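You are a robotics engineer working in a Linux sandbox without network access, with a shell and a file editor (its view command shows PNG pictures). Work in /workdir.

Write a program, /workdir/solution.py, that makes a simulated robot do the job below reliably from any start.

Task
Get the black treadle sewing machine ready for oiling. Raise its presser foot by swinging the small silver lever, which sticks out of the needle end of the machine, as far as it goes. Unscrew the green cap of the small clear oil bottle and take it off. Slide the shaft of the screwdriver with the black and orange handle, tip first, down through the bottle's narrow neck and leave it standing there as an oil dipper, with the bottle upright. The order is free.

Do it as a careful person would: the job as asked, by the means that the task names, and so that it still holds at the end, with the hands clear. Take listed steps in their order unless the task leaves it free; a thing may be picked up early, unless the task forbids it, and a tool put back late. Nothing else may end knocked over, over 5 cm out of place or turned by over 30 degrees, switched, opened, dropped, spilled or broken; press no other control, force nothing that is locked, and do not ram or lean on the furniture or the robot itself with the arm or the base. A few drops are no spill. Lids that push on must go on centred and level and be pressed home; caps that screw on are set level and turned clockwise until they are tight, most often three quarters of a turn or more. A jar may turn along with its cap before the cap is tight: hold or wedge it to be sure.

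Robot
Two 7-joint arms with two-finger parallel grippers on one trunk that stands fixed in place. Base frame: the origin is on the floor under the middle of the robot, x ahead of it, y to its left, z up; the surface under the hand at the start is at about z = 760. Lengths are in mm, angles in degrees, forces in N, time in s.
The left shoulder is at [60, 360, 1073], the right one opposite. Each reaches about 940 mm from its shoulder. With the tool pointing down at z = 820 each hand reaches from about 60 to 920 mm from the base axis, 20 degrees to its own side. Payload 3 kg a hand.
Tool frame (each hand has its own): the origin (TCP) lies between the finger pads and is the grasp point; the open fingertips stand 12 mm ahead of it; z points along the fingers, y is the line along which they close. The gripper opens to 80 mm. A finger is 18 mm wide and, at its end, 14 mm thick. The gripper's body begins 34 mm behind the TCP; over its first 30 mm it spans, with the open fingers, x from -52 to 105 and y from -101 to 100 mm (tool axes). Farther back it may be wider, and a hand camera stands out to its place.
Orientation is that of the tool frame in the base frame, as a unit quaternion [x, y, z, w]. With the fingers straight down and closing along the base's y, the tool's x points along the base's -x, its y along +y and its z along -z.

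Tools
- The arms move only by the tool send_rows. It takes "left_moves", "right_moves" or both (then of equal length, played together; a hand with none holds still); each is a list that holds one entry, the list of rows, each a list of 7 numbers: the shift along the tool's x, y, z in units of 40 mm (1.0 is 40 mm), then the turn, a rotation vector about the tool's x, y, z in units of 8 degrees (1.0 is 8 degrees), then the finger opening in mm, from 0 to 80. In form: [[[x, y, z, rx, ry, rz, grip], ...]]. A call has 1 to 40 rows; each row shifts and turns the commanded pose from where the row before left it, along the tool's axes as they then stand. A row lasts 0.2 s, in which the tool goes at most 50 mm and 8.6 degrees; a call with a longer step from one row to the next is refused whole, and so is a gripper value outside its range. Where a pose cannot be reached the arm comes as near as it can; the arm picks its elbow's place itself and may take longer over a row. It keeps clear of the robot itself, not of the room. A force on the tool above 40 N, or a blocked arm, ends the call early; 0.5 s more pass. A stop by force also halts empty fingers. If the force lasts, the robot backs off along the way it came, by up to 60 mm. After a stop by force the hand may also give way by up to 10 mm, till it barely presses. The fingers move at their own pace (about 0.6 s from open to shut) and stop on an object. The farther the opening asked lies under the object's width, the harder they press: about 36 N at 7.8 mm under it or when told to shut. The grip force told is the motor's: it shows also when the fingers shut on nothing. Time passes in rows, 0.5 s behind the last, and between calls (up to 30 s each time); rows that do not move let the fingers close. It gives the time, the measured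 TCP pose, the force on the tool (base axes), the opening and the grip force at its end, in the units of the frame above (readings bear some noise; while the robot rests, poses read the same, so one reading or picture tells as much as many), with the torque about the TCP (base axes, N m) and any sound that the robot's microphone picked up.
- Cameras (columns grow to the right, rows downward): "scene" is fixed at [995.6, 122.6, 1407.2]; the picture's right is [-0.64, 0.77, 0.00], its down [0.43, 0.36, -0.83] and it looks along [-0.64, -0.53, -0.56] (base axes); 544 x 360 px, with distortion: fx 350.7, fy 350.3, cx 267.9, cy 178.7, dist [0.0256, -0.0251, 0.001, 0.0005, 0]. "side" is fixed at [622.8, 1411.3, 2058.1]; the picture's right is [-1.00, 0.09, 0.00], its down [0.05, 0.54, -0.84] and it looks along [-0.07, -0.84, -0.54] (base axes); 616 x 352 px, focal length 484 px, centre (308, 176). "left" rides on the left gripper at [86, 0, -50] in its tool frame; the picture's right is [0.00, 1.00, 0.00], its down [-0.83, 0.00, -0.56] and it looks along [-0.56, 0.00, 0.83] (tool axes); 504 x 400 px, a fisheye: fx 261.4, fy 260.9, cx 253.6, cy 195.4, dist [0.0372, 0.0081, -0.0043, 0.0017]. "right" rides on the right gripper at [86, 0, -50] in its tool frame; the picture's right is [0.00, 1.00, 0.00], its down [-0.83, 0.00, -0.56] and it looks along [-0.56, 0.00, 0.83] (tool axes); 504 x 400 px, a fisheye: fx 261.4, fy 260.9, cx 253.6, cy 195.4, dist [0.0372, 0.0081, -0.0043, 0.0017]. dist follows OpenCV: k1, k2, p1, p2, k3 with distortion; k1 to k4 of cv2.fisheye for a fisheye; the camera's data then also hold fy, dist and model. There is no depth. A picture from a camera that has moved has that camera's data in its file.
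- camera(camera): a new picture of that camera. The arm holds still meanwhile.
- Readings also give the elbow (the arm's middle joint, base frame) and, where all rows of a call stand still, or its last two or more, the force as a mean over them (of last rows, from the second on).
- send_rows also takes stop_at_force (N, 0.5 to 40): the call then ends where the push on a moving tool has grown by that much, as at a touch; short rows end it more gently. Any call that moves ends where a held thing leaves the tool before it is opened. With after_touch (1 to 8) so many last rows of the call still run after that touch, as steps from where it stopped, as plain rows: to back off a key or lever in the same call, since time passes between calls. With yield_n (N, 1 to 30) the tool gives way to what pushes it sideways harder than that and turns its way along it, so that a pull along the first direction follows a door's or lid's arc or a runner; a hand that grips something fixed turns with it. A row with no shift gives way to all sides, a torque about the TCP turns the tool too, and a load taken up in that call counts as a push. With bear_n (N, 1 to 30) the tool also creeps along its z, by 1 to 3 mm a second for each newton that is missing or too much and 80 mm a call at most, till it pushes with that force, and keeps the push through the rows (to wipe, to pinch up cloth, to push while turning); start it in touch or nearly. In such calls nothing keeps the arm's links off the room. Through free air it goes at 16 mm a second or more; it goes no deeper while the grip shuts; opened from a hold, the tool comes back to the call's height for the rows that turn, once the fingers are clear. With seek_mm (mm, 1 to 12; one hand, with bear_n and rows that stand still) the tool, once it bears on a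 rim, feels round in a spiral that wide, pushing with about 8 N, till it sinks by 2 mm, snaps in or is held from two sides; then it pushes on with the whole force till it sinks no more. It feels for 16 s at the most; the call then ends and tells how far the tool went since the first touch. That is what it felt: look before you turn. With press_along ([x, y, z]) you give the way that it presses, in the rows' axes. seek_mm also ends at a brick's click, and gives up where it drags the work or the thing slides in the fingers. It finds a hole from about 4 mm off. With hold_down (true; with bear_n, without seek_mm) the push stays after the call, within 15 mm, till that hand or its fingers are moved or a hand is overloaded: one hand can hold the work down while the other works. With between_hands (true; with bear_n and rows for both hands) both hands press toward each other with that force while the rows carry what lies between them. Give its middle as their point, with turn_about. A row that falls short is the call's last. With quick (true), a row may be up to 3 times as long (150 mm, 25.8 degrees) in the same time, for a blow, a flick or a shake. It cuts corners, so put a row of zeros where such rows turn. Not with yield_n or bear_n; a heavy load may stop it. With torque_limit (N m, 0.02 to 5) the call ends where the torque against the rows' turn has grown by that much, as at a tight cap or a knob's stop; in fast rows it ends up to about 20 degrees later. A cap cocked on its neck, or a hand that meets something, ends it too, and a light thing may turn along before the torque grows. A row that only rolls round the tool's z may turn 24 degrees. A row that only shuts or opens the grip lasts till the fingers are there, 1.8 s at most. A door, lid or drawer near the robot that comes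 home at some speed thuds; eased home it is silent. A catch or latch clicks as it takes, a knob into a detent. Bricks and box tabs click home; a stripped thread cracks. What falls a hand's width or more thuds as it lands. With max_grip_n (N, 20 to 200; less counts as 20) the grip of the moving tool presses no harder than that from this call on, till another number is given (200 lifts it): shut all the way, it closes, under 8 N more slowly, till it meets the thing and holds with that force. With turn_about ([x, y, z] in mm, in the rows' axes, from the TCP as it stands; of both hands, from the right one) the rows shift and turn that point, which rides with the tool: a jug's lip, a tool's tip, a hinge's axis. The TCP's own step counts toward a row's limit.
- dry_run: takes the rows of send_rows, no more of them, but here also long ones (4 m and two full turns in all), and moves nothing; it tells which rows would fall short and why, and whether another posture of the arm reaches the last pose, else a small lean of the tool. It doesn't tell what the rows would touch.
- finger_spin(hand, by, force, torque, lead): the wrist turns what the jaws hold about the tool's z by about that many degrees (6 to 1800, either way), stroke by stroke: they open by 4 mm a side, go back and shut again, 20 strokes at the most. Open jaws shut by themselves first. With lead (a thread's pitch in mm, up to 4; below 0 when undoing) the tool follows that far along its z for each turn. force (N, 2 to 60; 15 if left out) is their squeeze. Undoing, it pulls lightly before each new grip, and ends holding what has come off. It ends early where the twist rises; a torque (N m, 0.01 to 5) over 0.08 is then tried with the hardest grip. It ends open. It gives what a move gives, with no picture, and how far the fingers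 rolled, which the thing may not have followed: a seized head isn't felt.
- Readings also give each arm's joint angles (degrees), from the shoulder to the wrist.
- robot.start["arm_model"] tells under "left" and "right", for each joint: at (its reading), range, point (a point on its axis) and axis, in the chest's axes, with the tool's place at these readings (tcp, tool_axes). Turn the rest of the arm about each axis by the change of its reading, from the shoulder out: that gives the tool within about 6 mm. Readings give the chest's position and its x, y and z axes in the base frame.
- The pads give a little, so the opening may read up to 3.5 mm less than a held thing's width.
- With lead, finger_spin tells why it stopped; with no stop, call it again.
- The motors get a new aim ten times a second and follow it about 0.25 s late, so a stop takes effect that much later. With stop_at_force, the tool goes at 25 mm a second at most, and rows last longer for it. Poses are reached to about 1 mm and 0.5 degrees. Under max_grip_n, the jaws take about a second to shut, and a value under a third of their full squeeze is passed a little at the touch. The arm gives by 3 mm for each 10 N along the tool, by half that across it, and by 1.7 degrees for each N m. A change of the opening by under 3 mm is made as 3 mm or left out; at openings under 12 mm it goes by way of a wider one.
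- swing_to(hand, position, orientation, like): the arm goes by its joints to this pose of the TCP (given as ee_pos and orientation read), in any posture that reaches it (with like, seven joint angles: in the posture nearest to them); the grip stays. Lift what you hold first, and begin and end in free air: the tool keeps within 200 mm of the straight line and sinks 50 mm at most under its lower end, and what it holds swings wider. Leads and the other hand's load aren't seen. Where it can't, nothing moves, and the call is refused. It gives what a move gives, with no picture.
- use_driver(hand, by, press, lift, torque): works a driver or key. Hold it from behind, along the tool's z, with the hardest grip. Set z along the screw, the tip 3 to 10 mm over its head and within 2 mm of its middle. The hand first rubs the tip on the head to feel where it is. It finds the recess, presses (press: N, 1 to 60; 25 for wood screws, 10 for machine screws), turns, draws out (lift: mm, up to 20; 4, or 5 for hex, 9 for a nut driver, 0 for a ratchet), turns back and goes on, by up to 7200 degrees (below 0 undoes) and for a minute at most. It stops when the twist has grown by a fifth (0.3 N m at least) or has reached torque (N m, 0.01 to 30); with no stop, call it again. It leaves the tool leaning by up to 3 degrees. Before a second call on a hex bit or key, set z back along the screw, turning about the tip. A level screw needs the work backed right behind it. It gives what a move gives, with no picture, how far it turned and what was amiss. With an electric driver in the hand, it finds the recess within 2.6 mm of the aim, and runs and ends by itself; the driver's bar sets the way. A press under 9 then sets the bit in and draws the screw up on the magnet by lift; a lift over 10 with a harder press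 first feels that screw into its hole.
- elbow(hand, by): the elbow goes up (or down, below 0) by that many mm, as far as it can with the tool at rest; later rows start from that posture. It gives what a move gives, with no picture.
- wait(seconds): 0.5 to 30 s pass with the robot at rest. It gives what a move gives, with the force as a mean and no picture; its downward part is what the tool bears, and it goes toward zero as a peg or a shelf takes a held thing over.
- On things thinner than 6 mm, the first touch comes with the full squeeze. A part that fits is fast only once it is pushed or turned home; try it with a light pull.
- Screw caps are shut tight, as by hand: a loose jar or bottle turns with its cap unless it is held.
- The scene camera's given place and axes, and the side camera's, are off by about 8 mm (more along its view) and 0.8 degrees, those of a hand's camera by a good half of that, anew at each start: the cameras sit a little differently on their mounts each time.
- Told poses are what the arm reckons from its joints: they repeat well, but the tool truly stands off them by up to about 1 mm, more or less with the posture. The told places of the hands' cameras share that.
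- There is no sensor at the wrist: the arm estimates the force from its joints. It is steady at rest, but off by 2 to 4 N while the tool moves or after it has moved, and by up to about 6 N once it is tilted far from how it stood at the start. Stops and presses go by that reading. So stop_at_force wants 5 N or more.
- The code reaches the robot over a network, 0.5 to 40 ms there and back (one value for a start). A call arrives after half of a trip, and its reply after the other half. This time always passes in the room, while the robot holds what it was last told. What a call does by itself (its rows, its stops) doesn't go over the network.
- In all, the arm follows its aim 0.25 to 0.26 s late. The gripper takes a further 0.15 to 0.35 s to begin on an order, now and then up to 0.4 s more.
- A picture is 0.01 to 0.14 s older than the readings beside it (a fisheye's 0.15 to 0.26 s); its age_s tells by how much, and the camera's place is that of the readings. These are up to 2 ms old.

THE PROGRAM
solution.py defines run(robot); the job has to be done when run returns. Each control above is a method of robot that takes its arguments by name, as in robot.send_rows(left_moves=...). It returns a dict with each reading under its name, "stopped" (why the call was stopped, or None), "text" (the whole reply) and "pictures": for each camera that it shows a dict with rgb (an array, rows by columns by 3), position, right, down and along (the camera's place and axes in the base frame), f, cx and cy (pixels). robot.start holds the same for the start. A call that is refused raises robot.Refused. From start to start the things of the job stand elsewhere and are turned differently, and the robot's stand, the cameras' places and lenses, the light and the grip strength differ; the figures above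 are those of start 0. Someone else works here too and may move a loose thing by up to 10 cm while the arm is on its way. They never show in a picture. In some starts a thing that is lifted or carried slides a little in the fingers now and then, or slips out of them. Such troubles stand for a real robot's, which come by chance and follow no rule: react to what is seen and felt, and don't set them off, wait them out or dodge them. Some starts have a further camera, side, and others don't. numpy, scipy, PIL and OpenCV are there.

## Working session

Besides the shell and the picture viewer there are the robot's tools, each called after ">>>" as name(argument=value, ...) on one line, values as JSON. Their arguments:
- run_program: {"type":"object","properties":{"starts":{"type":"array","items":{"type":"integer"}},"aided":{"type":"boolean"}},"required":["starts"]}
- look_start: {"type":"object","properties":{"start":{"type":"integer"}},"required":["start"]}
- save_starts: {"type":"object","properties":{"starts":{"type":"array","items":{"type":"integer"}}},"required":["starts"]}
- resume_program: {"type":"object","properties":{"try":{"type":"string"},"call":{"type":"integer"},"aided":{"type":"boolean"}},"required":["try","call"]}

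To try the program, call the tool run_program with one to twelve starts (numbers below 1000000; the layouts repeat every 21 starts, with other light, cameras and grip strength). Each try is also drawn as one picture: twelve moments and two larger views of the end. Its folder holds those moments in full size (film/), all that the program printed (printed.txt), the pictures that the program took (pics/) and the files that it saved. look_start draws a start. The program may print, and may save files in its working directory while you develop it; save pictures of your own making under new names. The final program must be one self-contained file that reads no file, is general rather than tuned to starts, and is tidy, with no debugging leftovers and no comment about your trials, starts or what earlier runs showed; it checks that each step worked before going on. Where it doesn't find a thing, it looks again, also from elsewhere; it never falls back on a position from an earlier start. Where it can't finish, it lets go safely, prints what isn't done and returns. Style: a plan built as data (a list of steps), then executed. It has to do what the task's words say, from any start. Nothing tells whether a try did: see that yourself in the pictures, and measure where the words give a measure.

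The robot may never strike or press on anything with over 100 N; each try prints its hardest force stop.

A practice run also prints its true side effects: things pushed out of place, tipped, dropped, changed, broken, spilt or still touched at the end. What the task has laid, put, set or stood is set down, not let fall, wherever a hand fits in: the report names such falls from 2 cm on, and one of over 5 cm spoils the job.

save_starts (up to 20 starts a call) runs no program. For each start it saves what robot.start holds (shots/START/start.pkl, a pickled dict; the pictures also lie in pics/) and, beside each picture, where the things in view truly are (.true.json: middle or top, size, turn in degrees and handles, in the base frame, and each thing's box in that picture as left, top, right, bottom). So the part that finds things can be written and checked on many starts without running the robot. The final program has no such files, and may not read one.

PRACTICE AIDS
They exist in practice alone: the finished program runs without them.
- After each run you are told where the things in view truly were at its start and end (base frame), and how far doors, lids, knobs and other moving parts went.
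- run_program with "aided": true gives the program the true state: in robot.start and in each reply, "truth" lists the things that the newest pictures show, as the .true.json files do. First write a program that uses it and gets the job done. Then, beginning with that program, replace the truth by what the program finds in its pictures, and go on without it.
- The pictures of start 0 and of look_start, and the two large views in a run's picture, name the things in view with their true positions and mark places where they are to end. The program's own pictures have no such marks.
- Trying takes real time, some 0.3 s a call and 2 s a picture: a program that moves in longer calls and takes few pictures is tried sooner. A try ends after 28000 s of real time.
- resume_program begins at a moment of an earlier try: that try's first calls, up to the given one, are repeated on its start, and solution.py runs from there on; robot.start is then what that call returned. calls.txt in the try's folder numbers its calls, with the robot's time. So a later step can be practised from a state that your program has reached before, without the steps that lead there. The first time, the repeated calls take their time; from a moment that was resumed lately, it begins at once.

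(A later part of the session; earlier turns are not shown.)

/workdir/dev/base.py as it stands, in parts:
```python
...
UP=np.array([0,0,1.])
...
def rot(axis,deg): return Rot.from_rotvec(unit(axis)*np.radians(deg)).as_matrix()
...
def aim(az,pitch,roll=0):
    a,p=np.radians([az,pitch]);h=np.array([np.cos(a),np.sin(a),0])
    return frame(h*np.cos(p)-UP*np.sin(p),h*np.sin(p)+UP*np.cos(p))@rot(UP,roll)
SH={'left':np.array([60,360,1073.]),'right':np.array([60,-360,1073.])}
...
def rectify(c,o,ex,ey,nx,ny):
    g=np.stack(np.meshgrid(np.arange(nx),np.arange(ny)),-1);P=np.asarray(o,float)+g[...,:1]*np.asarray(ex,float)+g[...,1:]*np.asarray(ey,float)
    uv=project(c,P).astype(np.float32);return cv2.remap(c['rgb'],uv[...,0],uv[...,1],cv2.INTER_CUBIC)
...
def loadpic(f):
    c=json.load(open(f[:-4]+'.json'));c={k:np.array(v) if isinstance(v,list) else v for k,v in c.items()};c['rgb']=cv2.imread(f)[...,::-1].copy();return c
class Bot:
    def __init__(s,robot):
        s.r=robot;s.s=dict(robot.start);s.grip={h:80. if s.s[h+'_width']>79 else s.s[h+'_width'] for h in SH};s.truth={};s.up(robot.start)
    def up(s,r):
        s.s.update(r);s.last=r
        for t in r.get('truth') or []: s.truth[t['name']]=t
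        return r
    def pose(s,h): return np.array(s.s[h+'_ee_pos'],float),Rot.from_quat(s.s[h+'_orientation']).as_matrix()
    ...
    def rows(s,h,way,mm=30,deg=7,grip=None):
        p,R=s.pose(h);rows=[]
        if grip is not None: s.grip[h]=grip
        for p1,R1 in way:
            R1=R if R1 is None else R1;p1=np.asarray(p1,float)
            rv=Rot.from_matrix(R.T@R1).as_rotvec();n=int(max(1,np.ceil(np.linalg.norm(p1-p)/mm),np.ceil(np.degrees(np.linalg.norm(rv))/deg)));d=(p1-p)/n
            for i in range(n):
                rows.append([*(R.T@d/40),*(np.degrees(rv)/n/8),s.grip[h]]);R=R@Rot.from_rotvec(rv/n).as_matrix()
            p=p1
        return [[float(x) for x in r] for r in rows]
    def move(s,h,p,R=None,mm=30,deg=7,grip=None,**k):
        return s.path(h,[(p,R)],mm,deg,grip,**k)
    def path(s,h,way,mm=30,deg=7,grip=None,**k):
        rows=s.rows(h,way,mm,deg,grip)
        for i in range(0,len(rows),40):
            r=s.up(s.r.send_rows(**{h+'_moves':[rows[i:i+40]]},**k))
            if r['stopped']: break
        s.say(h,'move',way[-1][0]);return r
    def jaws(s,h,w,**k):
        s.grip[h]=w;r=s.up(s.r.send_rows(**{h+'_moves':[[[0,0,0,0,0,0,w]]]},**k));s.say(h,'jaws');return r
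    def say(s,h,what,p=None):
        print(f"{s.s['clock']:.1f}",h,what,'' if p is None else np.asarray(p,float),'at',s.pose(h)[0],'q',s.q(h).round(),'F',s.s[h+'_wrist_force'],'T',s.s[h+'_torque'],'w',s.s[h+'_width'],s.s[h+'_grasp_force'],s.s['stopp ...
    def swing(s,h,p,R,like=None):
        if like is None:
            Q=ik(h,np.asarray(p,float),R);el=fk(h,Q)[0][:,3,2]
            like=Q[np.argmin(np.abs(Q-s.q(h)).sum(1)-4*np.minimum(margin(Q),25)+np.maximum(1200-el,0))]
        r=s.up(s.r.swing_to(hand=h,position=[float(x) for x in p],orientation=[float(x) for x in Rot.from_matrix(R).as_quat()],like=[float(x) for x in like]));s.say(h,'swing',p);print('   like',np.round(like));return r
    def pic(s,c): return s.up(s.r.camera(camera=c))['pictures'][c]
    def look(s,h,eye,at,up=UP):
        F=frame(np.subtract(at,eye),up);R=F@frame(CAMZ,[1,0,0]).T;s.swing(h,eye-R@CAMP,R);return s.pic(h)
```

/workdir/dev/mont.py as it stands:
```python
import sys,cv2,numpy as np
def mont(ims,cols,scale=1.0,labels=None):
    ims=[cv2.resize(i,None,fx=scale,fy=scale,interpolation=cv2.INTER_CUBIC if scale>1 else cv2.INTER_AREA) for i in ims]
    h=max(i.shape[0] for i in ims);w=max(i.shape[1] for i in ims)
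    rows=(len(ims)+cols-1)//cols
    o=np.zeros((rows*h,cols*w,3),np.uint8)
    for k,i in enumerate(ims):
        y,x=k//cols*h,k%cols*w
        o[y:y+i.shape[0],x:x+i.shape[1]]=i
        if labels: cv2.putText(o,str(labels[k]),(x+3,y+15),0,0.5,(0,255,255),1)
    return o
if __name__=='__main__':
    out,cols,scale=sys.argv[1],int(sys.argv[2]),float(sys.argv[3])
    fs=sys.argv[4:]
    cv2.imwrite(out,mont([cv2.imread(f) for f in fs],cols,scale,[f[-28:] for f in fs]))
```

View /workdir/view/a.png

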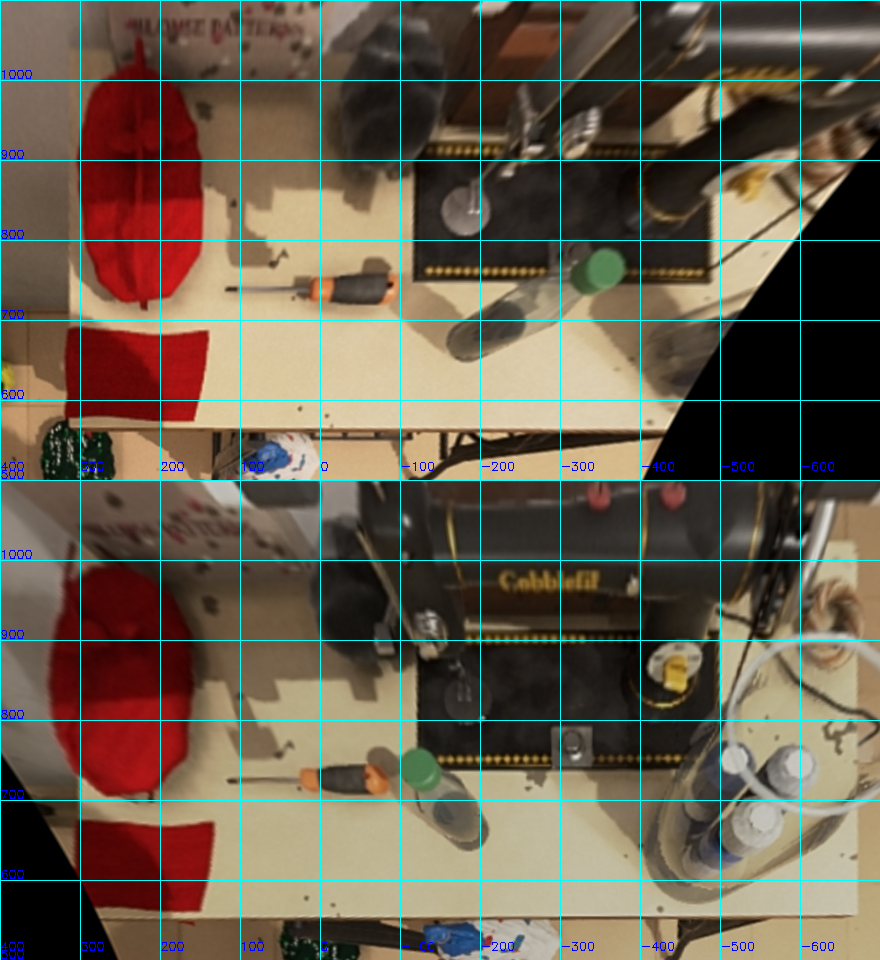

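>>> run_program(starts=[2], aided=true)

```text
start 2: the program ran to its end; ended at 21 s after 12 calls; force stops 0; side effects: none; picture: runs/003_start2/film.png
truly, at the start (base frame, mm): treadle machine foot lever middle [815.0, -148.0, 885.0], turned to 0.0 degrees (shut 0.0, open 50.0); hair oil bottle middle [666.0, -186.0, 835.0], turned 40.0 degrees; cross screwdriver middle [726.0, 14.0, 775.0], turned 89.0 degrees; thread cop middle [654.0, -446.0, 921.0], turned -90.0 degrees; thread cop middle [609.0, -468.0, 921.0], turned -90.0 degrees; hair oil cap middle [666.0, -186.0, 908.0], turned 40.0 degrees; thread cop middle [650.0, -496.0, 921.0], turned -90.0 degrees; thread cop middle [610.0, -463.0, 876.0], turned -90.0 degrees; thread cop middle [658.0, -448.0, 876.0], turned -90.0 degrees; tall plastic jar middle [638.0, -470.0, 887.0], turned -90.0 degrees; thread cop middle [646.0, -498.0, 876.0], turned -90.0 degrees; thread cop middle [611.0, -459.0, 831.0], turned -90.0 degrees; thread cop middle [661.0, -452.0, 831.0], turned -90.0 degrees; thread cop middle [642.0, -498.0, 831.0], turned -90.0 degrees; treadle machine hand wheel middle [845.0, -501.0, 919.0], turned to 0.0 degrees (shut 0.0, open 360.0); treadle machine needle bar middle [830.0, -185.0, 881.0], slid to 0.0 (shut 0.0, open 28.0)
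truly, at the end (base frame, mm): treadle machine foot lever middle [815.0, -148.0, 885.0], turned to 0.0 degrees (shut 0.0, open 50.0); hair oil bottle middle [666.0, -186.0, 835.0], turned 40.0 degrees; cross screwdriver middle [726.0, 14.0, 775.0], turned 89.0 degrees; treadle machine needle bar middle [830.0, -185.0, 881.0], slid to 0.0 (shut 0.0, open 28.0); hair oil cap middle [666.0, -186.0, 908.0], turned 40.0 degrees; rag ball middle [933.0, -70.0, 799.0], turned -90.0 degrees; treadle machine presser foot middle [845.0, -185.0, 798.0], slid to 0.0 (shut 0.0, open 12.0); tied bundle middle [834.0, 217.0, 798.0], turned -90.0 degrees; pattern box middle [1004.0, 130.0, 812.0], turned -90.0 degrees; shoulder bag middle [1033.0, -143.0, 1279.0], turned -90.0 degrees; wooden box lid middle [980.0, -290.0, 865.0], turned -90.0 degrees; thread cop middle [609.0, -468.0, 921.0], turned -90.0 degrees; bobbin middle [770.0, -315.0, 771.0], turned -90.0 degrees; thread cop middle [654.0, -446.0, 921.0], turned -90.0 degrees; wooden box middle [980.0, -290.0, 810.0], turned -90.0 degrees; thread cop middle [650.0, -496.0, 921.0], turned -90.0 degrees
truly, parts that move: treadle machine foot lever turns from 0 (shut) to 50 (open) degrees: 0 at the start, 0 to 0 on the way, 0 at the end; treadle machine hand wheel turns from 0 (shut) to 360 (open) degrees: 0 at the start, 0 to 0 on the way, 0 at the end; treadle machine needle bar slides from 0 (shut) to 28 (open) mm: 0 at the start, 0 to 0 on the way, 0 at the end; treadle machine presser foot slides from 0 (shut) to 12 (open) mm: 0 at the start, 0 to 0 on the way, 0 at the end; treadle machine stitch dial turns from 0 (shut) to 140 (open) degrees: 0 at the start, 0 to 0 on the way, 0 at the end
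taken
dict_keys(['stopped', 'text', 'taken', 'truth', 'pictures'])
1.8 right move [ 450. -400. 1250.] at [ 449.5 -399.9 1248.8] q [ -2. -30.  -3. 122.  -1.  88.  -4.] F [-0.6, 0.1, -0.9] T [-0.15, -0.19, 0.01] w 79.9 0.0 
clock: 1.8
left_ee_pos: [565.5, 170.6, 1166.8]
left_orientation: [0.0, 1.0, 0.0, 0.001]
left_wrist_force: [-0.9, 0.7, -0.2]
left_torque: [0.04, -0.03, -0.06]
left_width: 79.9
left_grasp_force: 0.1
left_joint angles: [15.4, -4.2, 5.0, 109.3, 0.4, 74.8, 20.2]
left_elbow: [114.9, 336.9, 1394.0]
right_ee_pos: [449.5, -399.9, 1248.8]
right_orientation: [0.0, 1.0, 0.001, 0.001]
right_wrist_force: [-0.6, 0.1, -0.9]
right_torque: [-0.15, -0.19, 0.01]
right_width: 79.9
right_grasp_force: 0.0
right_joint angles: [-2.0, -29.5, -2.9, 121.8, -1.3, 87.7, -4.5]
right_elbow: [-24.1, -361.1, 1389.0]
right joints allow a turn about the tool's z of: [190.0, -270.0]
chest position: [-0.0, -0.0, 1073.0]
chest axes: [[1.0, 0.0, -0.0001], [0.0, 1.0, 0.0], [0.0001, 0.0, 1.0]] dict_keys([])
6.2 left swing [655.  -75.1 988.1] at [655.3 -75.4 988.2] q [  36.   27.    2.  109. -157.   41.  -17.] F [-2.3, -3.2, -1.7] T [-0.3, -0.06, 0.39] w 79.9 0.1 
   like [  36.   27.    2.  109. -157.   41.  -17.]
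14.0 left swing [730.  -21.5 934.7] at [730.  -21.5 934.8] q [ 16.  40.   9. 101. 141.  55.  19.] F [-3.9, -2.3, -1.0] T [-0.61, -0.03, 0.25] w 79.9 0.1 
   like [ 18.  40.   7. 101. 142.  56.  19.]
15.8 left swing [805.6   2.7 918.9] at [805.5   2.6 919.1] q [ 17.  66.  -6.  62. 111.  81.  50.] F [-3.6, -1.1, -0.8] T [-0.58, 0.1, 0.49] w 79.9 0.1 
   like [ 19.  66. -11.  62. 114.  83.  51.]
18.6 left swing [ 717.2 -106.6  962.2] at [ 717.4 -106.7  961.8] q [ 83.  72. -63.  76. 158.   4.  85.] F [-3.6, -4.4, 0.3] T [-0.1, -0.2, 0.56] w 79.9 0.1 
   like [ 83.  71. -63.  75. 159.   4.  83.]
21.2 left swing [794.9   1.5 984.8] at [794.9   1.7 984.8] q [ 49.  61. -52.  78. 127.  84.  65.] F [-2.4, -1.2, -1.8] T [-0.57, 0.08, 0.11] w 79.9 0.1 
   like [ 51.  64. -57.  78. 131.  87.  67.]
taken
```

```bash
cd /workdir; ls runs/003_start2 runs/003_start2/pics runs/003_start2/film; cat runs/003_start2/calls.txt; python3 dev/mont.py view/a.png 3 1.2 runs/003_start2/pics/*left.png
```

```text
runs/003_start2:
calls.txt
film
film.png
pics
printed.txt
solution.py

runs/003_start2/film:
00_0s.png
01_0s.png
02_0s.png
03_0s.png
04_6s.png
05_6s.png
06_14s.png
07_14s.png
08_21s.png
09_21s.png
10_21s.png
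11_21s.png

runs/003_start2/pics:
000_left.json
000_left.png
000_right.json
000_right.png
000_scene.json
000_scene.png
000_side.json
000_side.png
001_scene.json
001_scene.png
005_left.json
005_left.png
008_left.json
008_left.png
010_left.json
010_left.png
012_left.json
012_left.png
015_left.json
015_left.png
1 0.1 s camera
2 1.8 s send_rows
3 6.2 s swing_to
4 6.3 s camera
5 14.0 s swing_to
6 14.0 s camera
7 15.8 s swing_to
8 15.9 s camera
9 18.6 s swing_to
10 18.6 s camera
11 21.2 s swing_to
12 21.3 s camera
```

View /workdir/view/a.png

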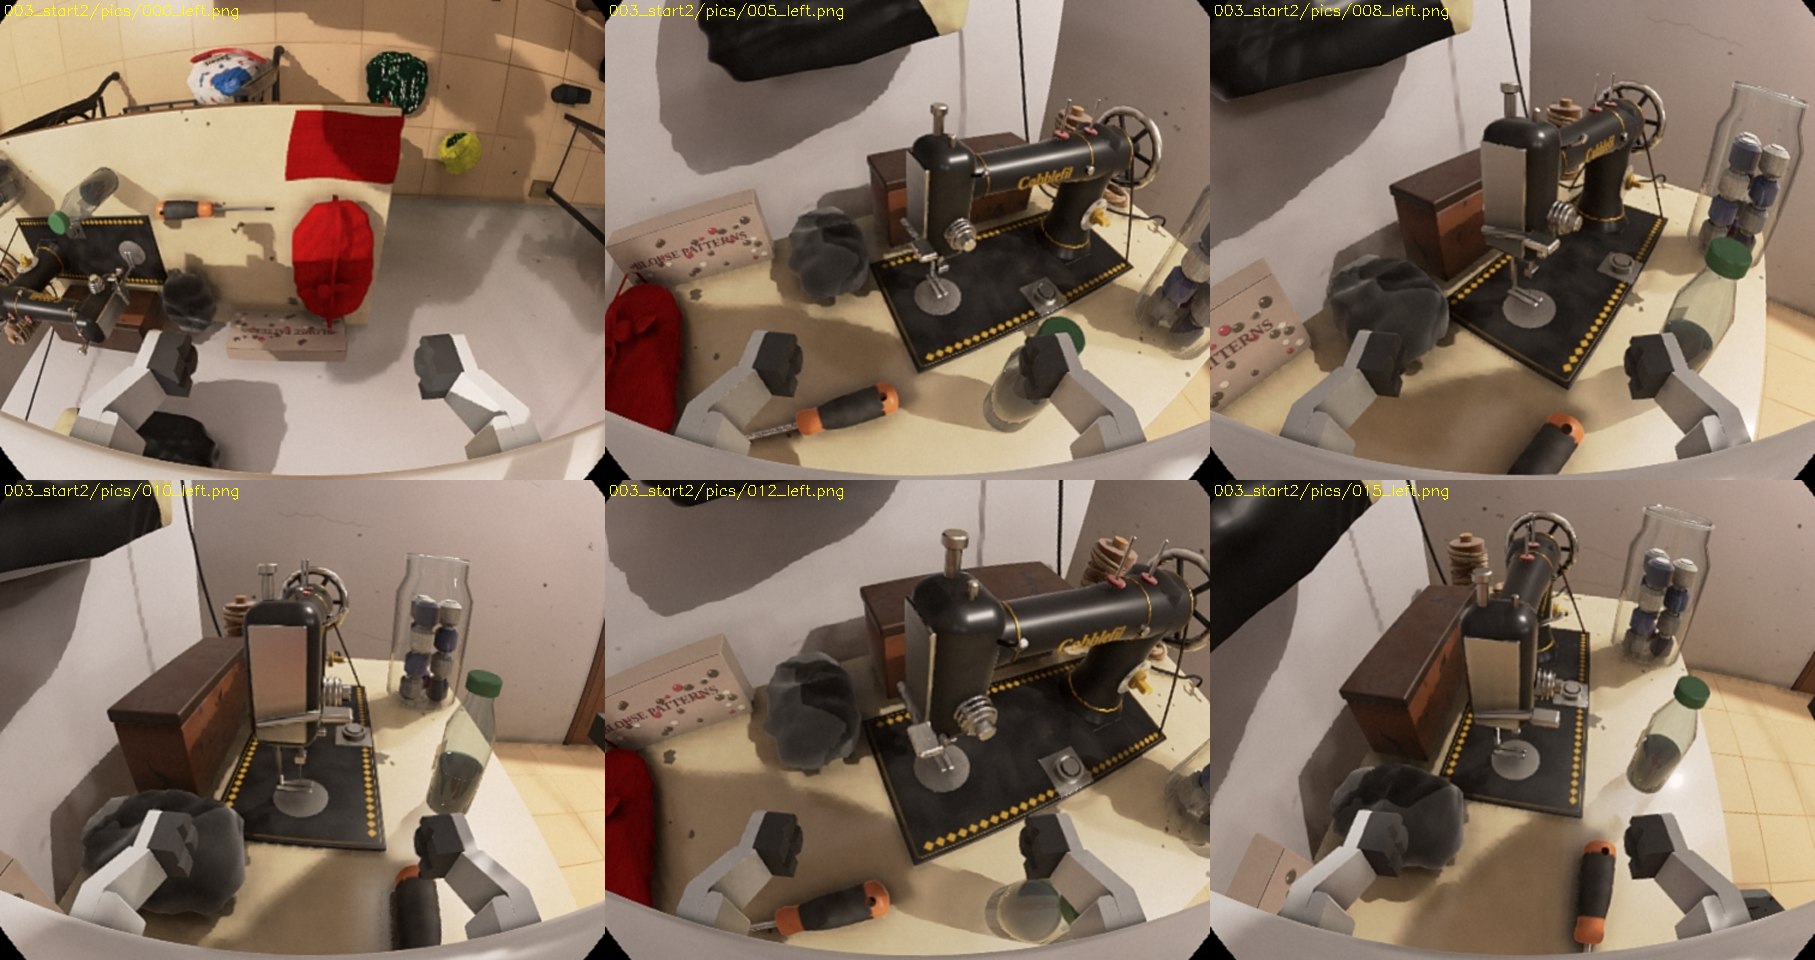

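```bash
cd /workdir; cat > dev/t2.py <<'E'
import sys;sys.path.insert(0,'dev')
from base import *
from mont import mont
def grid(c,o,ex,ey,nx,ny,step=20):
    im=rectify(c,o,ex,ey,nx,ny).copy();o=np.array(o,float)
    for e,n,hor in ((np.array(ex),nx,0),(np.array(ey),ny,1)):
        k=np.abs(e).argmax()
        for v in range(-2000,2000,step):
            t=(v-o[k])/e[k]
            if 0<=t<n:
                t=int(round(t));ov=im.copy()
                cv2.line(ov,*(((0,t),(nx,t)) if hor else ((t,0),(t,ny))),(0,255,255),1);im=cv2.addWeighted(ov,.35,im,.65,0)
                cv2.putText(im,str(v),(0,t-2) if hor else (t,ny-4),0,.35,(255,255,0))
    return im
if __name__=='__main__':
  d='runs/003_start2/pics/'
  ims=[grid(loadpic(d+f'{n:03d}_left.png'),[900,-146,960],[-.3,0,0],[0,0,-.3],460,400) for n in (8,10,15)]
  ims+=[grid(loadpic(d+f'{n:03d}_left.png'),[890,-90,892],[0,-.3,0],[-.3,0,0],460,400) for n in (8,12,15)]
  cv2.imwrite('view/a.png',mont(ims,3)[...,::-1])
E
python3 dev/t2.py
```

```text
(no output)
```

View /workdir/view/a.png

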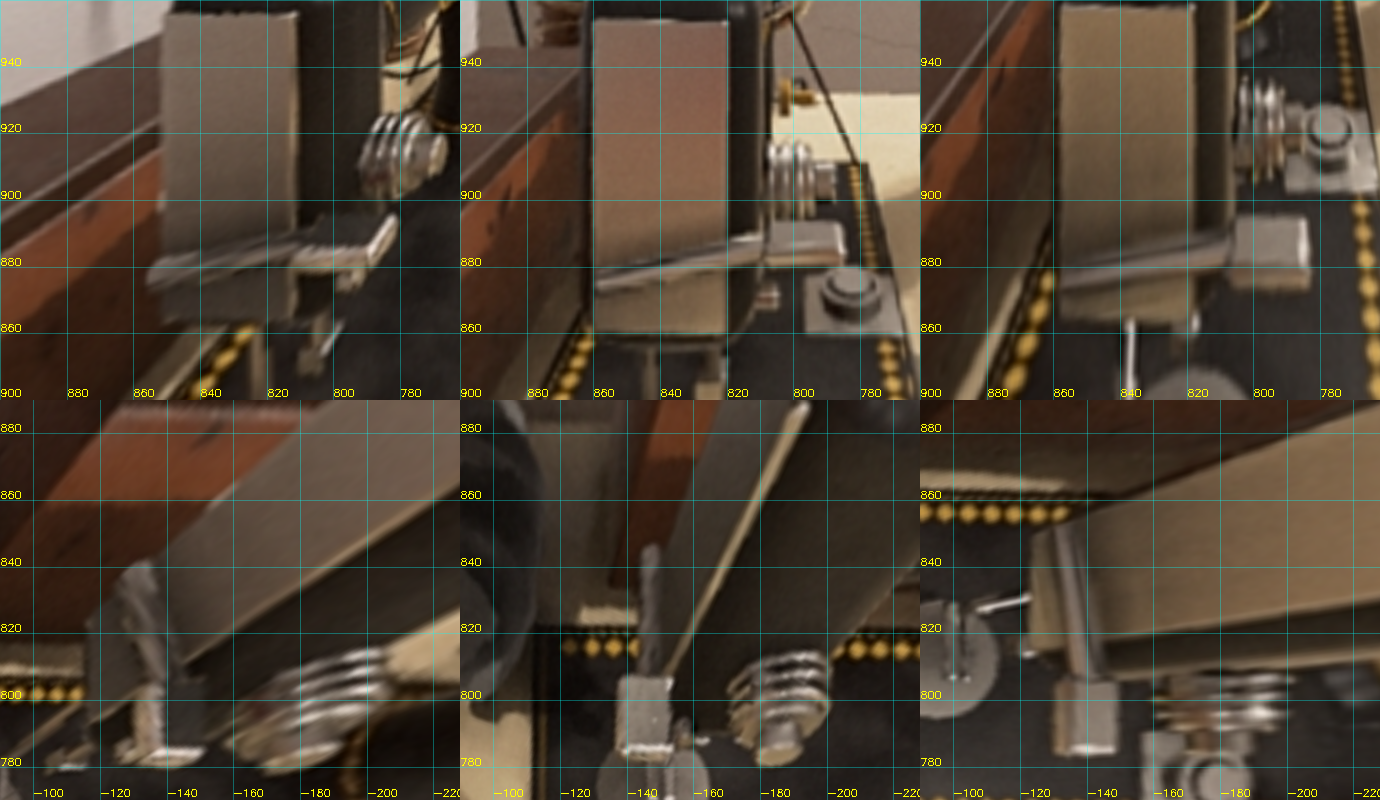

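```bash
cd /workdir; cat > dev/x1.py <<'E'
def run(robot):
    b=Bot(robot)
    piv=np.array([860,-146,874.])
    b.move('right',[450,-400,1250])
    R=aim(-65,40)
    corner=np.array([-9,-14,12.]) if (R@[0,-1,0])[0]>0 else np.array([-9,14,12.])
    print(R,corner)
    def at(a,up=0):
        return piv+rot([0,-1,0],a)@np.array([-58,0,19+up])-R@corner
    b.jaws('left',0)
    b.swing('left',at(0,20)-R[:,2]*60,R); b.pic('left')
    b.move('left',at(0,10),R); b.pic('left')
    for a in range(0,68,4):
        r=b.move('left',at(a),R,mm=5,stop_at_force=25)
        if a%12==0:
            b.pic('left'); print(a,b.truth['treadle machine foot lever'])
        if r['stopped'] or np.linalg.norm(r['left_wrist_force'])>30: print(r['text']);break
    b.pic('left'); print(a,b.truth['treadle machine foot lever'])
    p=b.pose('left')[0]
    b.move('left',p+[-8,0,8]); b.move('left',p+[-8,0,8]-R[:,2]*80); b.pic('left');print(b.truth['treadle machine foot lever'])
    b.jaws('left',80)
    b.look('left',np.array([790,30,1000.]),np.array([820,-146,885.]));print(b.truth['treadle machine foot lever'])
E
cat dev/base.py dev/x1.py > solution.py
```

```text
(no output)
```

>>> run_program(starts=[2], aided=true)

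```text
start 2: the program ran to its end; ended at 25 s after 33 calls; force stops 1, the hardest at 43 N; side effects: none; picture: runs/004_start2/film.png
truly, at the start (base frame, mm): treadle machine foot lever middle [815.0, -148.0, 885.0], turned to 0.0 degrees (shut 0.0, open 50.0); hair oil bottle middle [666.0, -186.0, 835.0], turned 40.0 degrees; cross screwdriver middle [726.0, 14.0, 775.0], turned 89.0 degrees; thread cop middle [654.0, -446.0, 921.0], turned -90.0 degrees; thread cop middle [609.0, -468.0, 921.0], turned -90.0 degrees; hair oil cap middle [666.0, -186.0, 908.0], turned 40.0 degrees; thread cop middle [650.0, -496.0, 921.0], turned -90.0 degrees; thread cop middle [610.0, -463.0, 876.0], turned -90.0 degrees; thread cop middle [658.0, -448.0, 876.0], turned -90.0 degrees; tall plastic jar middle [638.0, -470.0, 887.0], turned -90.0 degrees; thread cop middle [646.0, -498.0, 876.0], turned -90.0 degrees; thread cop middle [611.0, -459.0, 831.0], turned -90.0 degrees; thread cop middle [661.0, -452.0, 831.0], turned -90.0 degrees; thread cop middle [642.0, -498.0, 831.0], turned -90.0 degrees; treadle machine hand wheel middle [845.0, -501.0, 919.0], turned to 0.0 degrees (shut 0.0, open 360.0); treadle machine needle bar middle [830.0, -185.0, 881.0], slid to 0.0 (shut 0.0, open 28.0)
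truly, at the end (base frame, mm): treadle machine foot lever middle [823.0, -148.0, 847.0], turned to 50.0 degrees (shut 0.0, open 50.0); hair oil bottle middle [666.0, -186.0, 835.0], turned 40.0 degrees; cross screwdriver middle [726.0, 14.0, 775.0], turned 89.0 degrees; treadle machine needle bar middle [830.0, -185.0, 881.0], slid to 0.0 (shut 0.0, open 28.0); rag ball middle [933.0, -70.0, 799.0], turned -90.0 degrees; hair oil cap middle [666.0, -186.0, 908.0], turned 40.0 degrees; treadle machine presser foot middle [845.0, -185.0, 787.0], slid to 11.5 (shut 0.0, open 12.0); tied bundle middle [834.0, 217.0, 798.0], turned -90.0 degrees; pattern box middle [1004.0, 130.0, 812.0], turned -90.0 degrees; wooden box lid middle [980.0, -290.0, 865.0], turned -90.0 degrees; bobbin middle [770.0, -315.0, 771.0], turned -90.0 degrees; wooden box middle [980.0, -290.0, 810.0], turned -90.0 degrees; shoulder bag middle [1033.0, -143.0, 1279.0], turned -90.0 degrees; thread cop middle [609.0, -468.0, 921.0], turned -90.0 degrees; red sash middle [625.0, 266.0, 727.0], its own corners [[568.0, 319.0, 605.0], [566.0, 154.0, 761.0], [681.0, 135.0, 762.0], [681.0, 315.0, 627.0]], 54% lying open; thread cop middle [654.0, -446.0, 921.0], turned -90.0 degrees
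truly, parts that move: treadle machine foot lever turns from 0 (shut) to 50 (open) degrees: 0 at the start, 0 to 50 on the way, 50 at the end; treadle machine hand wheel turns from 0 (shut) to 360 (open) degrees: 0 at the start, 0 to 0 on the way, 0 at the end; treadle machine needle bar slides from 0 (shut) to 28 (open) mm: 0 at the start, 0 to 0 on the way, 0 at the end; treadle machine presser foot slides from 0 (shut) to 12 (open) mm: 0 at the start, 0 to 11.5 on the way, 11.5 at the end; treadle machine stitch dial turns from 0 (shut) to 140 (open) degrees: 0 at the start, 0 to 0 on the way, 0 at the end
   7.  48.  54.  24. 100.] F [-3.8, -1.5, 0.2] T [-0.13, 0.16, 0.18] w 2.4 0.1 stopped in row 2 (left hand): the force on the tool passed its limit at 43 N (the readings are from after the stop); the commanded pose is now the measured one
clock: 19.4
left_ee_pos: [792.5, -151.6, 857.2]
left_orientation: [0.752, -0.495, 0.373, 0.224]
left_wrist_force: [-3.8, -1.5, 0.2]
left_torque: [-0.13, 0.16, 0.18]
left_width: 2.4
left_grasp_force: 0.1
left_joint angles: [30.9, 72.5, 7.2, 47.6, 53.8, 24.1, 100.4]
left_elbow: [335.0, 184.0, 1089.9]
right_ee_pos: [449.0, -399.8, 1249.9]
right_orientation: [0.0, 1.0, 0.0, 0.0]
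right_wrist_force: [-1.1, 0.0, 0.8]
right_torque: [-0.08, -0.2, 0.0]
right_width: 79.9
right_grasp_force: 0.0
right_joint angles: [-2.0, -29.4, -2.8, 121.5, -1.4, 87.8, -4.4]
right_elbow: [-22.9, -360.9, 1389.0]
left joints allow a turn about the tool's z of: [350.0, -20.0]
chest position: [-0.8, -0.0, 1073.1]
chest axes: [[1.0, -0.0001, 0.0008], [0.0001, 1.0, 0.0], [-0.0008, 0.0, 1.0]]
stops so far: 1, the hardest at 43 N
stopped in row 2 (left hand): the force on the tool passed its limit at 43 N (the readings are from after the stop); the commanded pose is now the measured one
56 {'name': 'treadle machine foot lever', 'centre': [823.0, -148.0, 847.0], 'handles': [[807.0, -146.0, 836.0]], 'moves': 'turns', 'axis': [0.0, -1.0, 0.0], 'pivot': [860.0, -152.0, 874.0], 'now': 50.0, 'shut_open': [0.0, 50.0]}
20.3 left move [ 784.5 -151.6  865.2] at [ 788.8 -149.8  863.2] q [30. 70.  8. 51. 55. 23. 99.] F [-1.9, 0.7, -1.4] T [-0.4, 0.1, 0.06] w 0.0 0.0 
21.4 left move [758.6 -96.1 916.6] at [758.3 -97.4 916.4] q [23. 51. 14. 77. 63. 19. 87.] F [-3.0, -1.1, -0.7] T [-0.29, -0.17, 0.15] w 0.0 0.1 
{'name': 'treadle machine foot lever', 'centre': [823.0, -148.0, 847.0], 'handles': [[807.0, -146.0, 836.0]], 'moves': 'turns', 'axis': [0.0, -1.0, 0.0], 'pivot': [860.0, -152.0, 874.0], 'now': 50.0, 'shut_open': [0.0, 50.0]}
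23.0 left jaws  at [758.2 -96.7 917. ] q [23. 51. 14. 77. 63. 19. 87.] F [-0.8, -1.7, 0.8] T [-0.11, 0.08, 0.0] w 79.7 0.1 
24.9 left swing [798.8 -21.4 915.3] at [798.5 -21.2 915.4] q [ 14.  62.   4.  68. 105.  69.  47.] F [-4.0, -1.1, -2.2] T [-0.84, -0.02, 0.46] w 79.7 0.1 
   like [ 15.  62.   2.  67. 107.  70.  47.]
{'name': 'treadle machine foot lever', 'centre': [823.0, -148.0, 847.0], 'handles': [[807.0, -146.0, 836.0]], 'moves': 'turns', 'axis': [0.0, -1.0, 0.0], 'pivot': [860.0, -152.0, 874.0], 'now': 50.0, 'shut_open': [0.0, 50.0]}
```

```bash
cd /workdir; cut -c1-210 runs/004_start2/printed.txt | head -32 | sed "s/'name.*handles//; s/'moves.*'now/now/"; python3 dev/mont.py view/a.png 3 0.9 $(ls runs/004_start2/pics/*left.png | sed -n '3p;4p;6p;8p;10p;11p')
```

```text
1.8 right move [ 450. -400. 1250.] at [ 450.  -400.  1249.2] q [ -2. -30.  -3. 122.  -1.  88.  -4.] F [-0.3, -0.3, -0.7] T [-0.07, -0.12, -0.01] w 79.9 0.0 
[[ 0.3 -0.9  0.3]
 [-0.6 -0.4 -0.7]
 [ 0.8  0.  -0.6]] [ -9. -14.  12.]
3.3 left jaws  at [ 565.4  170.5 1166.8] q [ 15.  -4.   5. 109.   0.  75.  20.] F [-0.9, 0.4, 0.0] T [0.07, -0.03, -0.12] w 0.0 29.7 
5.9 left swing [ 768.4 -107.2  966.2] at [ 768.7 -107.1  966.1] q [ 28.  49.   6.  73.  57.  26. 100.] F [-0.9, -1.9, -0.1] T [-0.09, 0.16, 0.13] w 0.0 29.5 
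   like [29. 48.  5. 74. 58. 26. 99.]
7.2 left move [ 787.9 -148.8  917.6] at [ 787.6 -149.3  917.5] q [ 32.  63.   4.  56.  53.  26. 106.] F [-3.0, -1.1, 0.3] T [-0.25, 0.03, 0.15] w 0.0 29.6 
8.2 left move [ 787.9 -148.8  907.6] at [ 788.  -148.1  908. ] q [ 32.  64.   5.  56.  53.  26. 105.] F [-1.9, -1.8, 0.2] T [-0.31, 0.1, 0.15] w 0.0 29.5 
0 {': [[797.0, -146.0, 890.0]], now': 0.3, 'shut_ope
9.0 left move [ 786.7 -148.8  903.5] at [ 787.6 -148.9  903.3] q [ 32.  64.   4.  55.  53.  27. 106.] F [-1.3, -2.3, -0.9] T [-0.21, 0.12, 0.05] w 0.0 29.1 
9.7 left move [ 785.8 -148.8  899.4] at [ 784.9 -149.5  899.8] q [ 32.  64.   5.  56.  54.  25. 104.] F [-1.5, -1.6, -1.7] T [-0.47, 0.08, 0.29] w 0.0 29.1 
10.4 left move [ 785.2 -148.8  895.1] at [ 784.8 -148.8  894.9] q [ 31.  65.   6.  56.  54.  25. 103.] F [-1.8, -1.8, 0.6] T [-0.09, 0.08, 0.09] w 0.0 29.5 
12 {': [[795.0, -146.0, 875.0]], now': 13.5, 'shut_o
11.2 left move [ 784.9 -148.8  890.9] at [ 785.3 -148.2  890.9] q [ 32.  65.   5.  55.  54.  25. 104.] F [-1.1, -1.9, 1.0] T [-0.09, 0.08, -0.08] w 0.0 29.7 
12.0 left move [ 784.9 -148.8  886.6] at [ 785.  -149.1  886.4] q [ 31.  66.   6.  55.  54.  25. 103.] F [-1.8, -1.3, -0.3] T [-0.23, -0.03, 0.08] w 0.0 29.5 
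12.7 left move [ 785.2 -148.8  882.4] at [ 785.2 -149.2  882.8] q [ 32.  66.   6.  55.  54.  25. 104.] F [-2.3, -1.2, -0.3] T [-0.11, 0.08, 0.07] w 0.0 29.6 
24 {': [[796.0, -146.0, 863.0]], now': 24.4, 'shut_o
13.5 left move [ 785.7 -148.8  878.2] at [ 785.5 -148.9  877.4] q [ 31.  67.   6.  54.  54.  25. 103.] F [-2.4, 0.4, 0.3] T [-0.37, -0.04, 0.01] w 0.0 29.1 
14.2 left move [ 786.6 -148.8  874. ] at [ 786.8 -148.4  874.6] q [ 31.  68.   6.  53.  54.  25. 103.] F [-2.0, 1.7, 0.3] T [-0.68, 0.13, -0.14] w 0.0 29.3 
14.9 left move [ 787.8 -148.8  869.9] at [ 787.6 -148.9  870.1] q [ 31.  69.   6.  52.  54.  25. 104.] F [-2.5, -0.7, 1.4] T [-0.37, 0.08, 0.02] w 0.0 29.7 
36 {': [[800.0, -146.0, 849.0]], now': 36.8, 'shut_o
15.7 left move [ 789.2 -148.8  865.9] at [ 789.6 -148.7  866.2] q [ 31.  70.   6.  51.  54.  25. 104.] F [-3.4, -1.1, 1.0] T [-0.31, -0.12, 0.35] w 0.0 29.2 
16.5 left move [ 791.  -148.8  862. ] at [ 790.5 -149.2  861.8] q [ 31.  71.   6.  50.  53.  25. 104.] F [-2.6, 0.2, 1.2] T [-0.33, 0.02, 0.13] w 0.0 29.3 
17.2 left move [ 792.9 -148.8  858.2] at [ 792.6 -149.4  859. ] q [ 31.  72.   6.  48.  53.  25. 103.] F [-6.0, -0.4, 2.6] T [-0.21, -0.3, 0.03] w 0.0 30.0 
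48 {': [[807.0, -146.0, 836.0]], now': 50.0, 'shut_o
18.2 left move [ 795.2 -148.8  854.6] at [ 794.  -149.8  857.4] q [ 31.  73.   7.  47.  54.  24. 102.] F [-13.4, 1.6, 6.4] T [-0.35, -1.12, 0.02] w 0.0 29.9 
19.4 left move [ 797.7 -148.8  851.1] at [ 792.5 -151.6  857.2] q [ 31.  72.   7.  48.  54.  24. 100.] F [-3.8, -1.5, 0.2] T [-0.13, 0.16, 0.18] w 2.4 0.1 stopped in row 2 (left hand): the force on the tool pas
clock: 19.4
left_ee_pos: [792.5, -151.6, 857.2]
left_orientation: [0.752, -0.495, 0.373, 0.224]
left_wrist_force: [-3.8, -1.5, 0.2]
```

View /workdir/view/a.png

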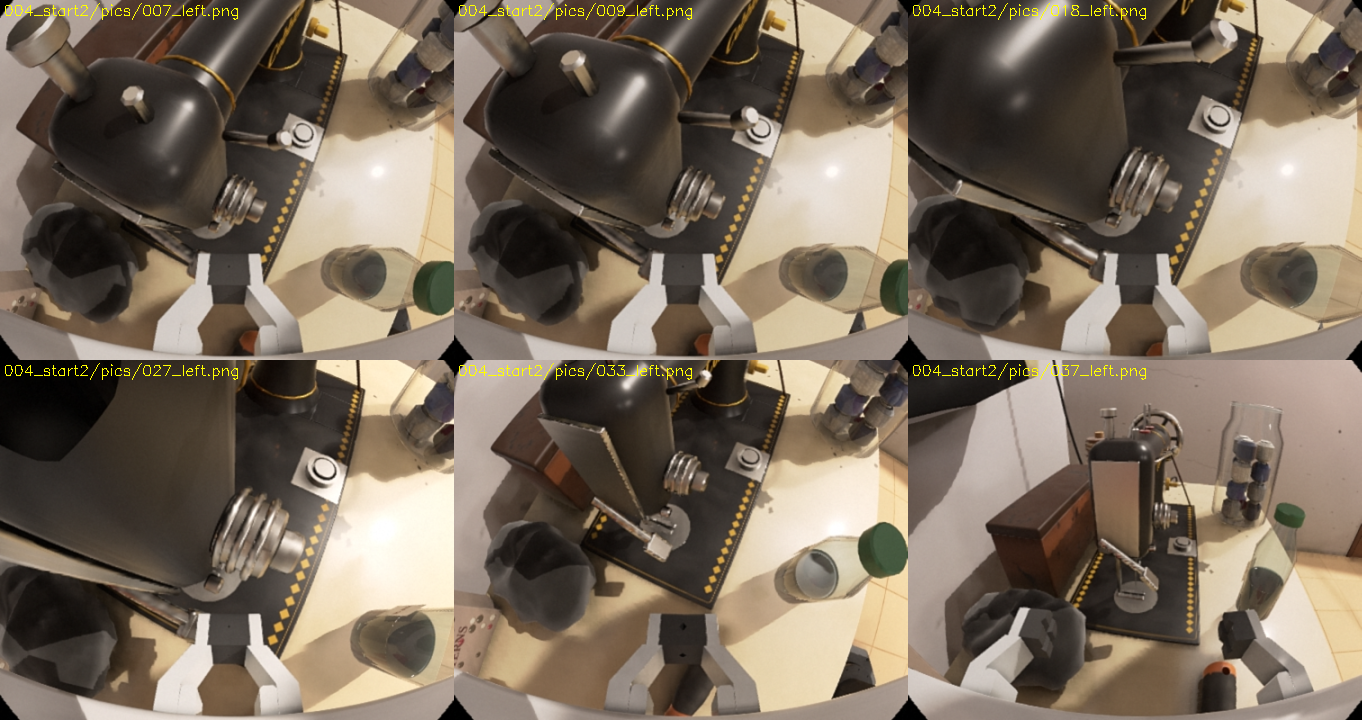

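```bash
cd /workdir; python3 - <<'E'
import re
s=open('dev/base.py').read()
s=s.replace("s.truth={};s.up(robot.start)","s.truth={};s.up(robot.start);s.cmd={h:s.pose(h) for h in SH}")
s=s.replace("p,R=s.pose(h);rows=[]","p,R=s.cmd[h];rows=[]")
s=s.replace("        s.say(h,'move',way[-1][0]);return r","        s.cmd[h]=s.pose(h) if r['stopped'] else (np.array(way[-1][0],float),s.cmd[h][1] if way[-1][1] is None else way[-1][1])\n        s.say(h,'move',way[-1][0]);return r")
s=s.replace("s.say(h,'swing',p);","s.cmd[h]=(np.array(p,float),R);s.say(h,'swing',p);")
s=s.replace("    def pic(s,c)","    def note(s): print('   >>',' | '.join(l for l in s.last['text'].split('\\n') if not l.startswith(('left_','right_','chest','clock'))))\n    def tr(s,*names):\n        for n in names: print('   truth',{k:v for k,v in s.truth.get(n,{}).items() if k!='box'})\n    def pic(s,c)")
open('dev/base.py','w').write(s)
E
cat > dev/x1.py <<'E'
def run(robot):
    b=Bot(robot)
    B=np.array([666,-186,0.])
    R=aim(10,5);p=B+[0,0,820]
    b.swing('right',p-R[:,2]*110+[0,0,100],R); b.pic('right')
    b.move('right',p-R[:,2]*110); b.pic('right')
    b.move('right',p-R[:,2]*50); b.pic('right')
    b.move('right',p); b.pic('right')
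    b.jaws('right',0,max_grip_n=30);b.note(); b.pic('right')
    R2=aim(-40,90);c=B+[0,0,911]
    b.swing('left',c+[0,0,90],R2); b.pic('left')
    b.move('left',c+[0,0,20],grip=60); b.pic('left')
    b.move('left',c,mm=10,stop_at_force=8); b.pic('left');b.note()
    for i in range(4):
        b.up(robot.finger_spin(hand='left',by=-180,force=30,lead=-3,torque=1.5));b.say('left','spin');b.note();b.say('right','hold');b.pic('right');b.tr('hair oil cap','hair oil bottle')
        if b.s['left_width']<36: break
    b.cmd['left']=b.pose('left')
    b.pic('scene')
    b.move('left',b.pose('left')[0]+[0,0,40],mm=10,grip=0,stop_at_force=10);b.note();b.pic('right');b.pic('left');b.tr('hair oil cap','hair oil bottle')
E
cat dev/base.py dev/x1.py > solution.py
```

```text
(no output)
```

>>> run_program(starts=[2], aided=true)

```text
start 2: the program crashed; ended at 10 s after 10 calls; force stops 0; side effects: hair oil bottle is still touched; picture: runs/005_start2/film.png
truly, at the start (base frame, mm): treadle machine foot lever middle [815.0, -148.0, 885.0], turned to 0.0 degrees (shut 0.0, open 50.0); hair oil bottle middle [666.0, -186.0, 835.0], turned 40.0 degrees; cross screwdriver middle [726.0, 14.0, 775.0], turned 89.0 degrees; thread cop middle [654.0, -446.0, 921.0], turned -90.0 degrees; thread cop middle [609.0, -468.0, 921.0], turned -90.0 degrees; hair oil cap middle [666.0, -186.0, 908.0], turned 40.0 degrees; thread cop middle [650.0, -496.0, 921.0], turned -90.0 degrees; thread cop middle [610.0, -463.0, 876.0], turned -90.0 degrees; thread cop middle [658.0, -448.0, 876.0], turned -90.0 degrees; tall plastic jar middle [638.0, -470.0, 887.0], turned -90.0 degrees; thread cop middle [646.0, -498.0, 876.0], turned -90.0 degrees; thread cop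 middle [611.0, -459.0, 831.0], turned -90.0 degrees; thread cop middle [661.0, -452.0, 831.0], turned -90.0 degrees; thread cop middle [642.0, -498.0, 831.0], turned -90.0 degrees; treadle machine hand wheel middle [845.0, -501.0, 919.0], turned to 0.0 degrees (shut 0.0, open 360.0); treadle machine needle bar middle [830.0, -185.0, 881.0], slid to 0.0 (shut 0.0, open 28.0)
truly, at the end (base frame, mm): treadle machine foot lever middle [815.0, -148.0, 885.0], turned to 0.0 degrees (shut 0.0, open 50.0); hair oil bottle middle [666.0, -185.0, 835.0], turned 40.0 degrees; cross screwdriver middle [726.0, 14.0, 775.0], turned 89.0 degrees; hair oil cap middle [666.0, -185.0, 908.0], turned 40.0 degrees; bobbin middle [770.0, -315.0, 771.0], turned -90.0 degrees; treadle machine needle bar middle [830.0, -185.0, 881.0], slid to 0.0 (shut 0.0, open 28.0); treadle machine presser foot middle [845.0, -185.0, 798.0], slid to 0.0 (shut 0.0, open 12.0); thread cop middle [661.0, -452.0, 831.0], turned -90.0 degrees; thread cop middle [658.0, -448.0, 876.0], turned -90.0 degrees; thread cop middle [663.0, -455.0, 786.0], turned -90.0 degrees; treadle machine stitch dial middle [802.0, -425.0, 839.0], turned to 0.0 degrees (shut 0.0, open 140.0); thread cop middle [613.0, -455.0, 786.0], turned -90.0 degrees; thread cop middle [654.0, -446.0, 921.0], turned -90.0 degrees; thread cop middle [611.0, -459.0, 831.0], turned -90.0 degrees; thread cop middle [610.0, -463.0, 876.0], turned -90.0 degrees; rag ball middle [933.0, -70.0, 799.0], turned -90.0 degrees
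truly, parts that move: treadle machine foot lever turns from 0 (shut) to 50 (open) degrees: 0 at the start, 0 to 0 on the way, 0 at the end; treadle machine hand wheel turns from 0 (shut) to 360 (open) degrees: 0 at the start, 0 to 0 on the way, 0 at the end; treadle machine needle bar slides from 0 (shut) to 28 (open) mm: 0 at the start, 0 to 0 on the way, 0 at the end; treadle machine presser foot slides from 0 (shut) to 12 (open) mm: 0 at the start, 0 to 0 on the way, 0 at the end; treadle machine stitch dial turns from 0 (shut) to 140 (open) degrees: 0 at the start, 0 to 0 on the way, 0 at the end
4.6 right swing [ 558.1 -205.   929.6] at [ 558.1 -205.   929.6] q [  88.   19.  -62.  153. -164.   63.   12.] F [-3.3, -0.8, -0.8] T [-0.14, -0.18, 0.48] w 79.9 0.0 
   like [  87.   19.  -62.  153. -164.   63.   11.]
6.0 right move [ 558.1 -205.   829.6] at [ 558.5 -205.   829. ] q [  76.   42.  -44.  146. -154.   72.   25.] F [-3.0, -1.6, -0.8] T [0.05, -0.09, 0.61] w 79.9 0.0 
7.0 right move [ 616.9 -194.6  824.4] at [ 616.8 -194.9  823.5] q [  70.   47.  -43.  136. -157.   67.   25.] F [-5.3, -0.5, -1.2] T [-0.09, -0.3, 0.28] w 79.9 0.0 
7.9 right move [ 666. -186.  820.] at [ 666.3 -185.9  819.7] q [  66.   51.  -42.  126. -158.   62.   25.] F [-3.8, 0.6, -2.2] T [0.04, -0.32, 0.3] w 79.9 0.0 
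9.9 right jaws  at [ 666.3 -185.8  819.8] q [  66.   51.  -42.  126. -158.   62.   25.] F [-3.3, 0.2, -1.9] T [0.04, -0.25, 0.35] w 49.7 29.2 
   >> right joints allow a turn about the tool's z of: [100.0, -280.0]
Traceback (most recent call last):
  File "solution.py", line 137, in run
    b.swing('left',c+[0,0,90],R2); b.pic('left')
    ~~~~~~~^^^^^^^^^^^^^^^^^^^^^^
  File "solution.py", line 119, in swing
    like=Q[np.argmin(np.abs(Q-s.q(h)).sum(1)-4*np.minimum(margin(Q),25)+np.maximum(1200-el,0))]
           ~~~~~~~~~^^^^^^^^^^^^^^^^^^^^^^^^^^^^^^^^^^^^^^^^^^^^^^^^^^^^^^^^^^^^^^^^^^^^^^^^^^
ValueError: attempt to get argmin of an empty sequence
```

```bash
cd /workdir; cat > dev/x1.py <<'E'
def run(robot):
    b=Bot(robot)
    A,C='left','right'
    B=np.array([666,-186,0.])
    R=aim(-35,5);p=B+[0,0,820]
    b.swing(A,p-R[:,2]*110+[0,0,100],R); b.pic(A)
    b.move(A,p-R[:,2]*110); b.pic(A)
    b.move(A,p-R[:,2]*50); b.pic(A)
    b.move(A,p); b.pic(A)
    b.jaws(A,0,max_grip_n=30);b.note(); b.pic(A)
    R2=aim(0,90)@rot(UP,180);c=B+[0,0,911]
    b.swing(C,c+[0,0,90],R2); b.pic(C)
    b.move(C,c+[0,0,20],grip=60); b.pic(C)
    b.move(C,c,mm=10,stop_at_force=8); b.pic(C);b.note()
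    for i in range(4):
        b.up(robot.finger_spin(hand=C,by=-180,force=30,lead=-3,torque=1.5));b.say(C,'spin');b.note();b.say(A,'hold');b.pic(A);b.tr('hair oil cap','hair oil bottle')
        if b.s[C+'_width']<36: break
    b.cmd[C]=b.pose(C)
    b.pic('scene')
    b.move(C,b.pose(C)[0]+[0,0,40],mm=10,grip=0,stop_at_force=10);b.note();b.pic(A);b.pic(C);b.tr('hair oil cap','hair oil bottle')
E
cat dev/base.py dev/x1.py > solution.py
```

```text
(no output)
```

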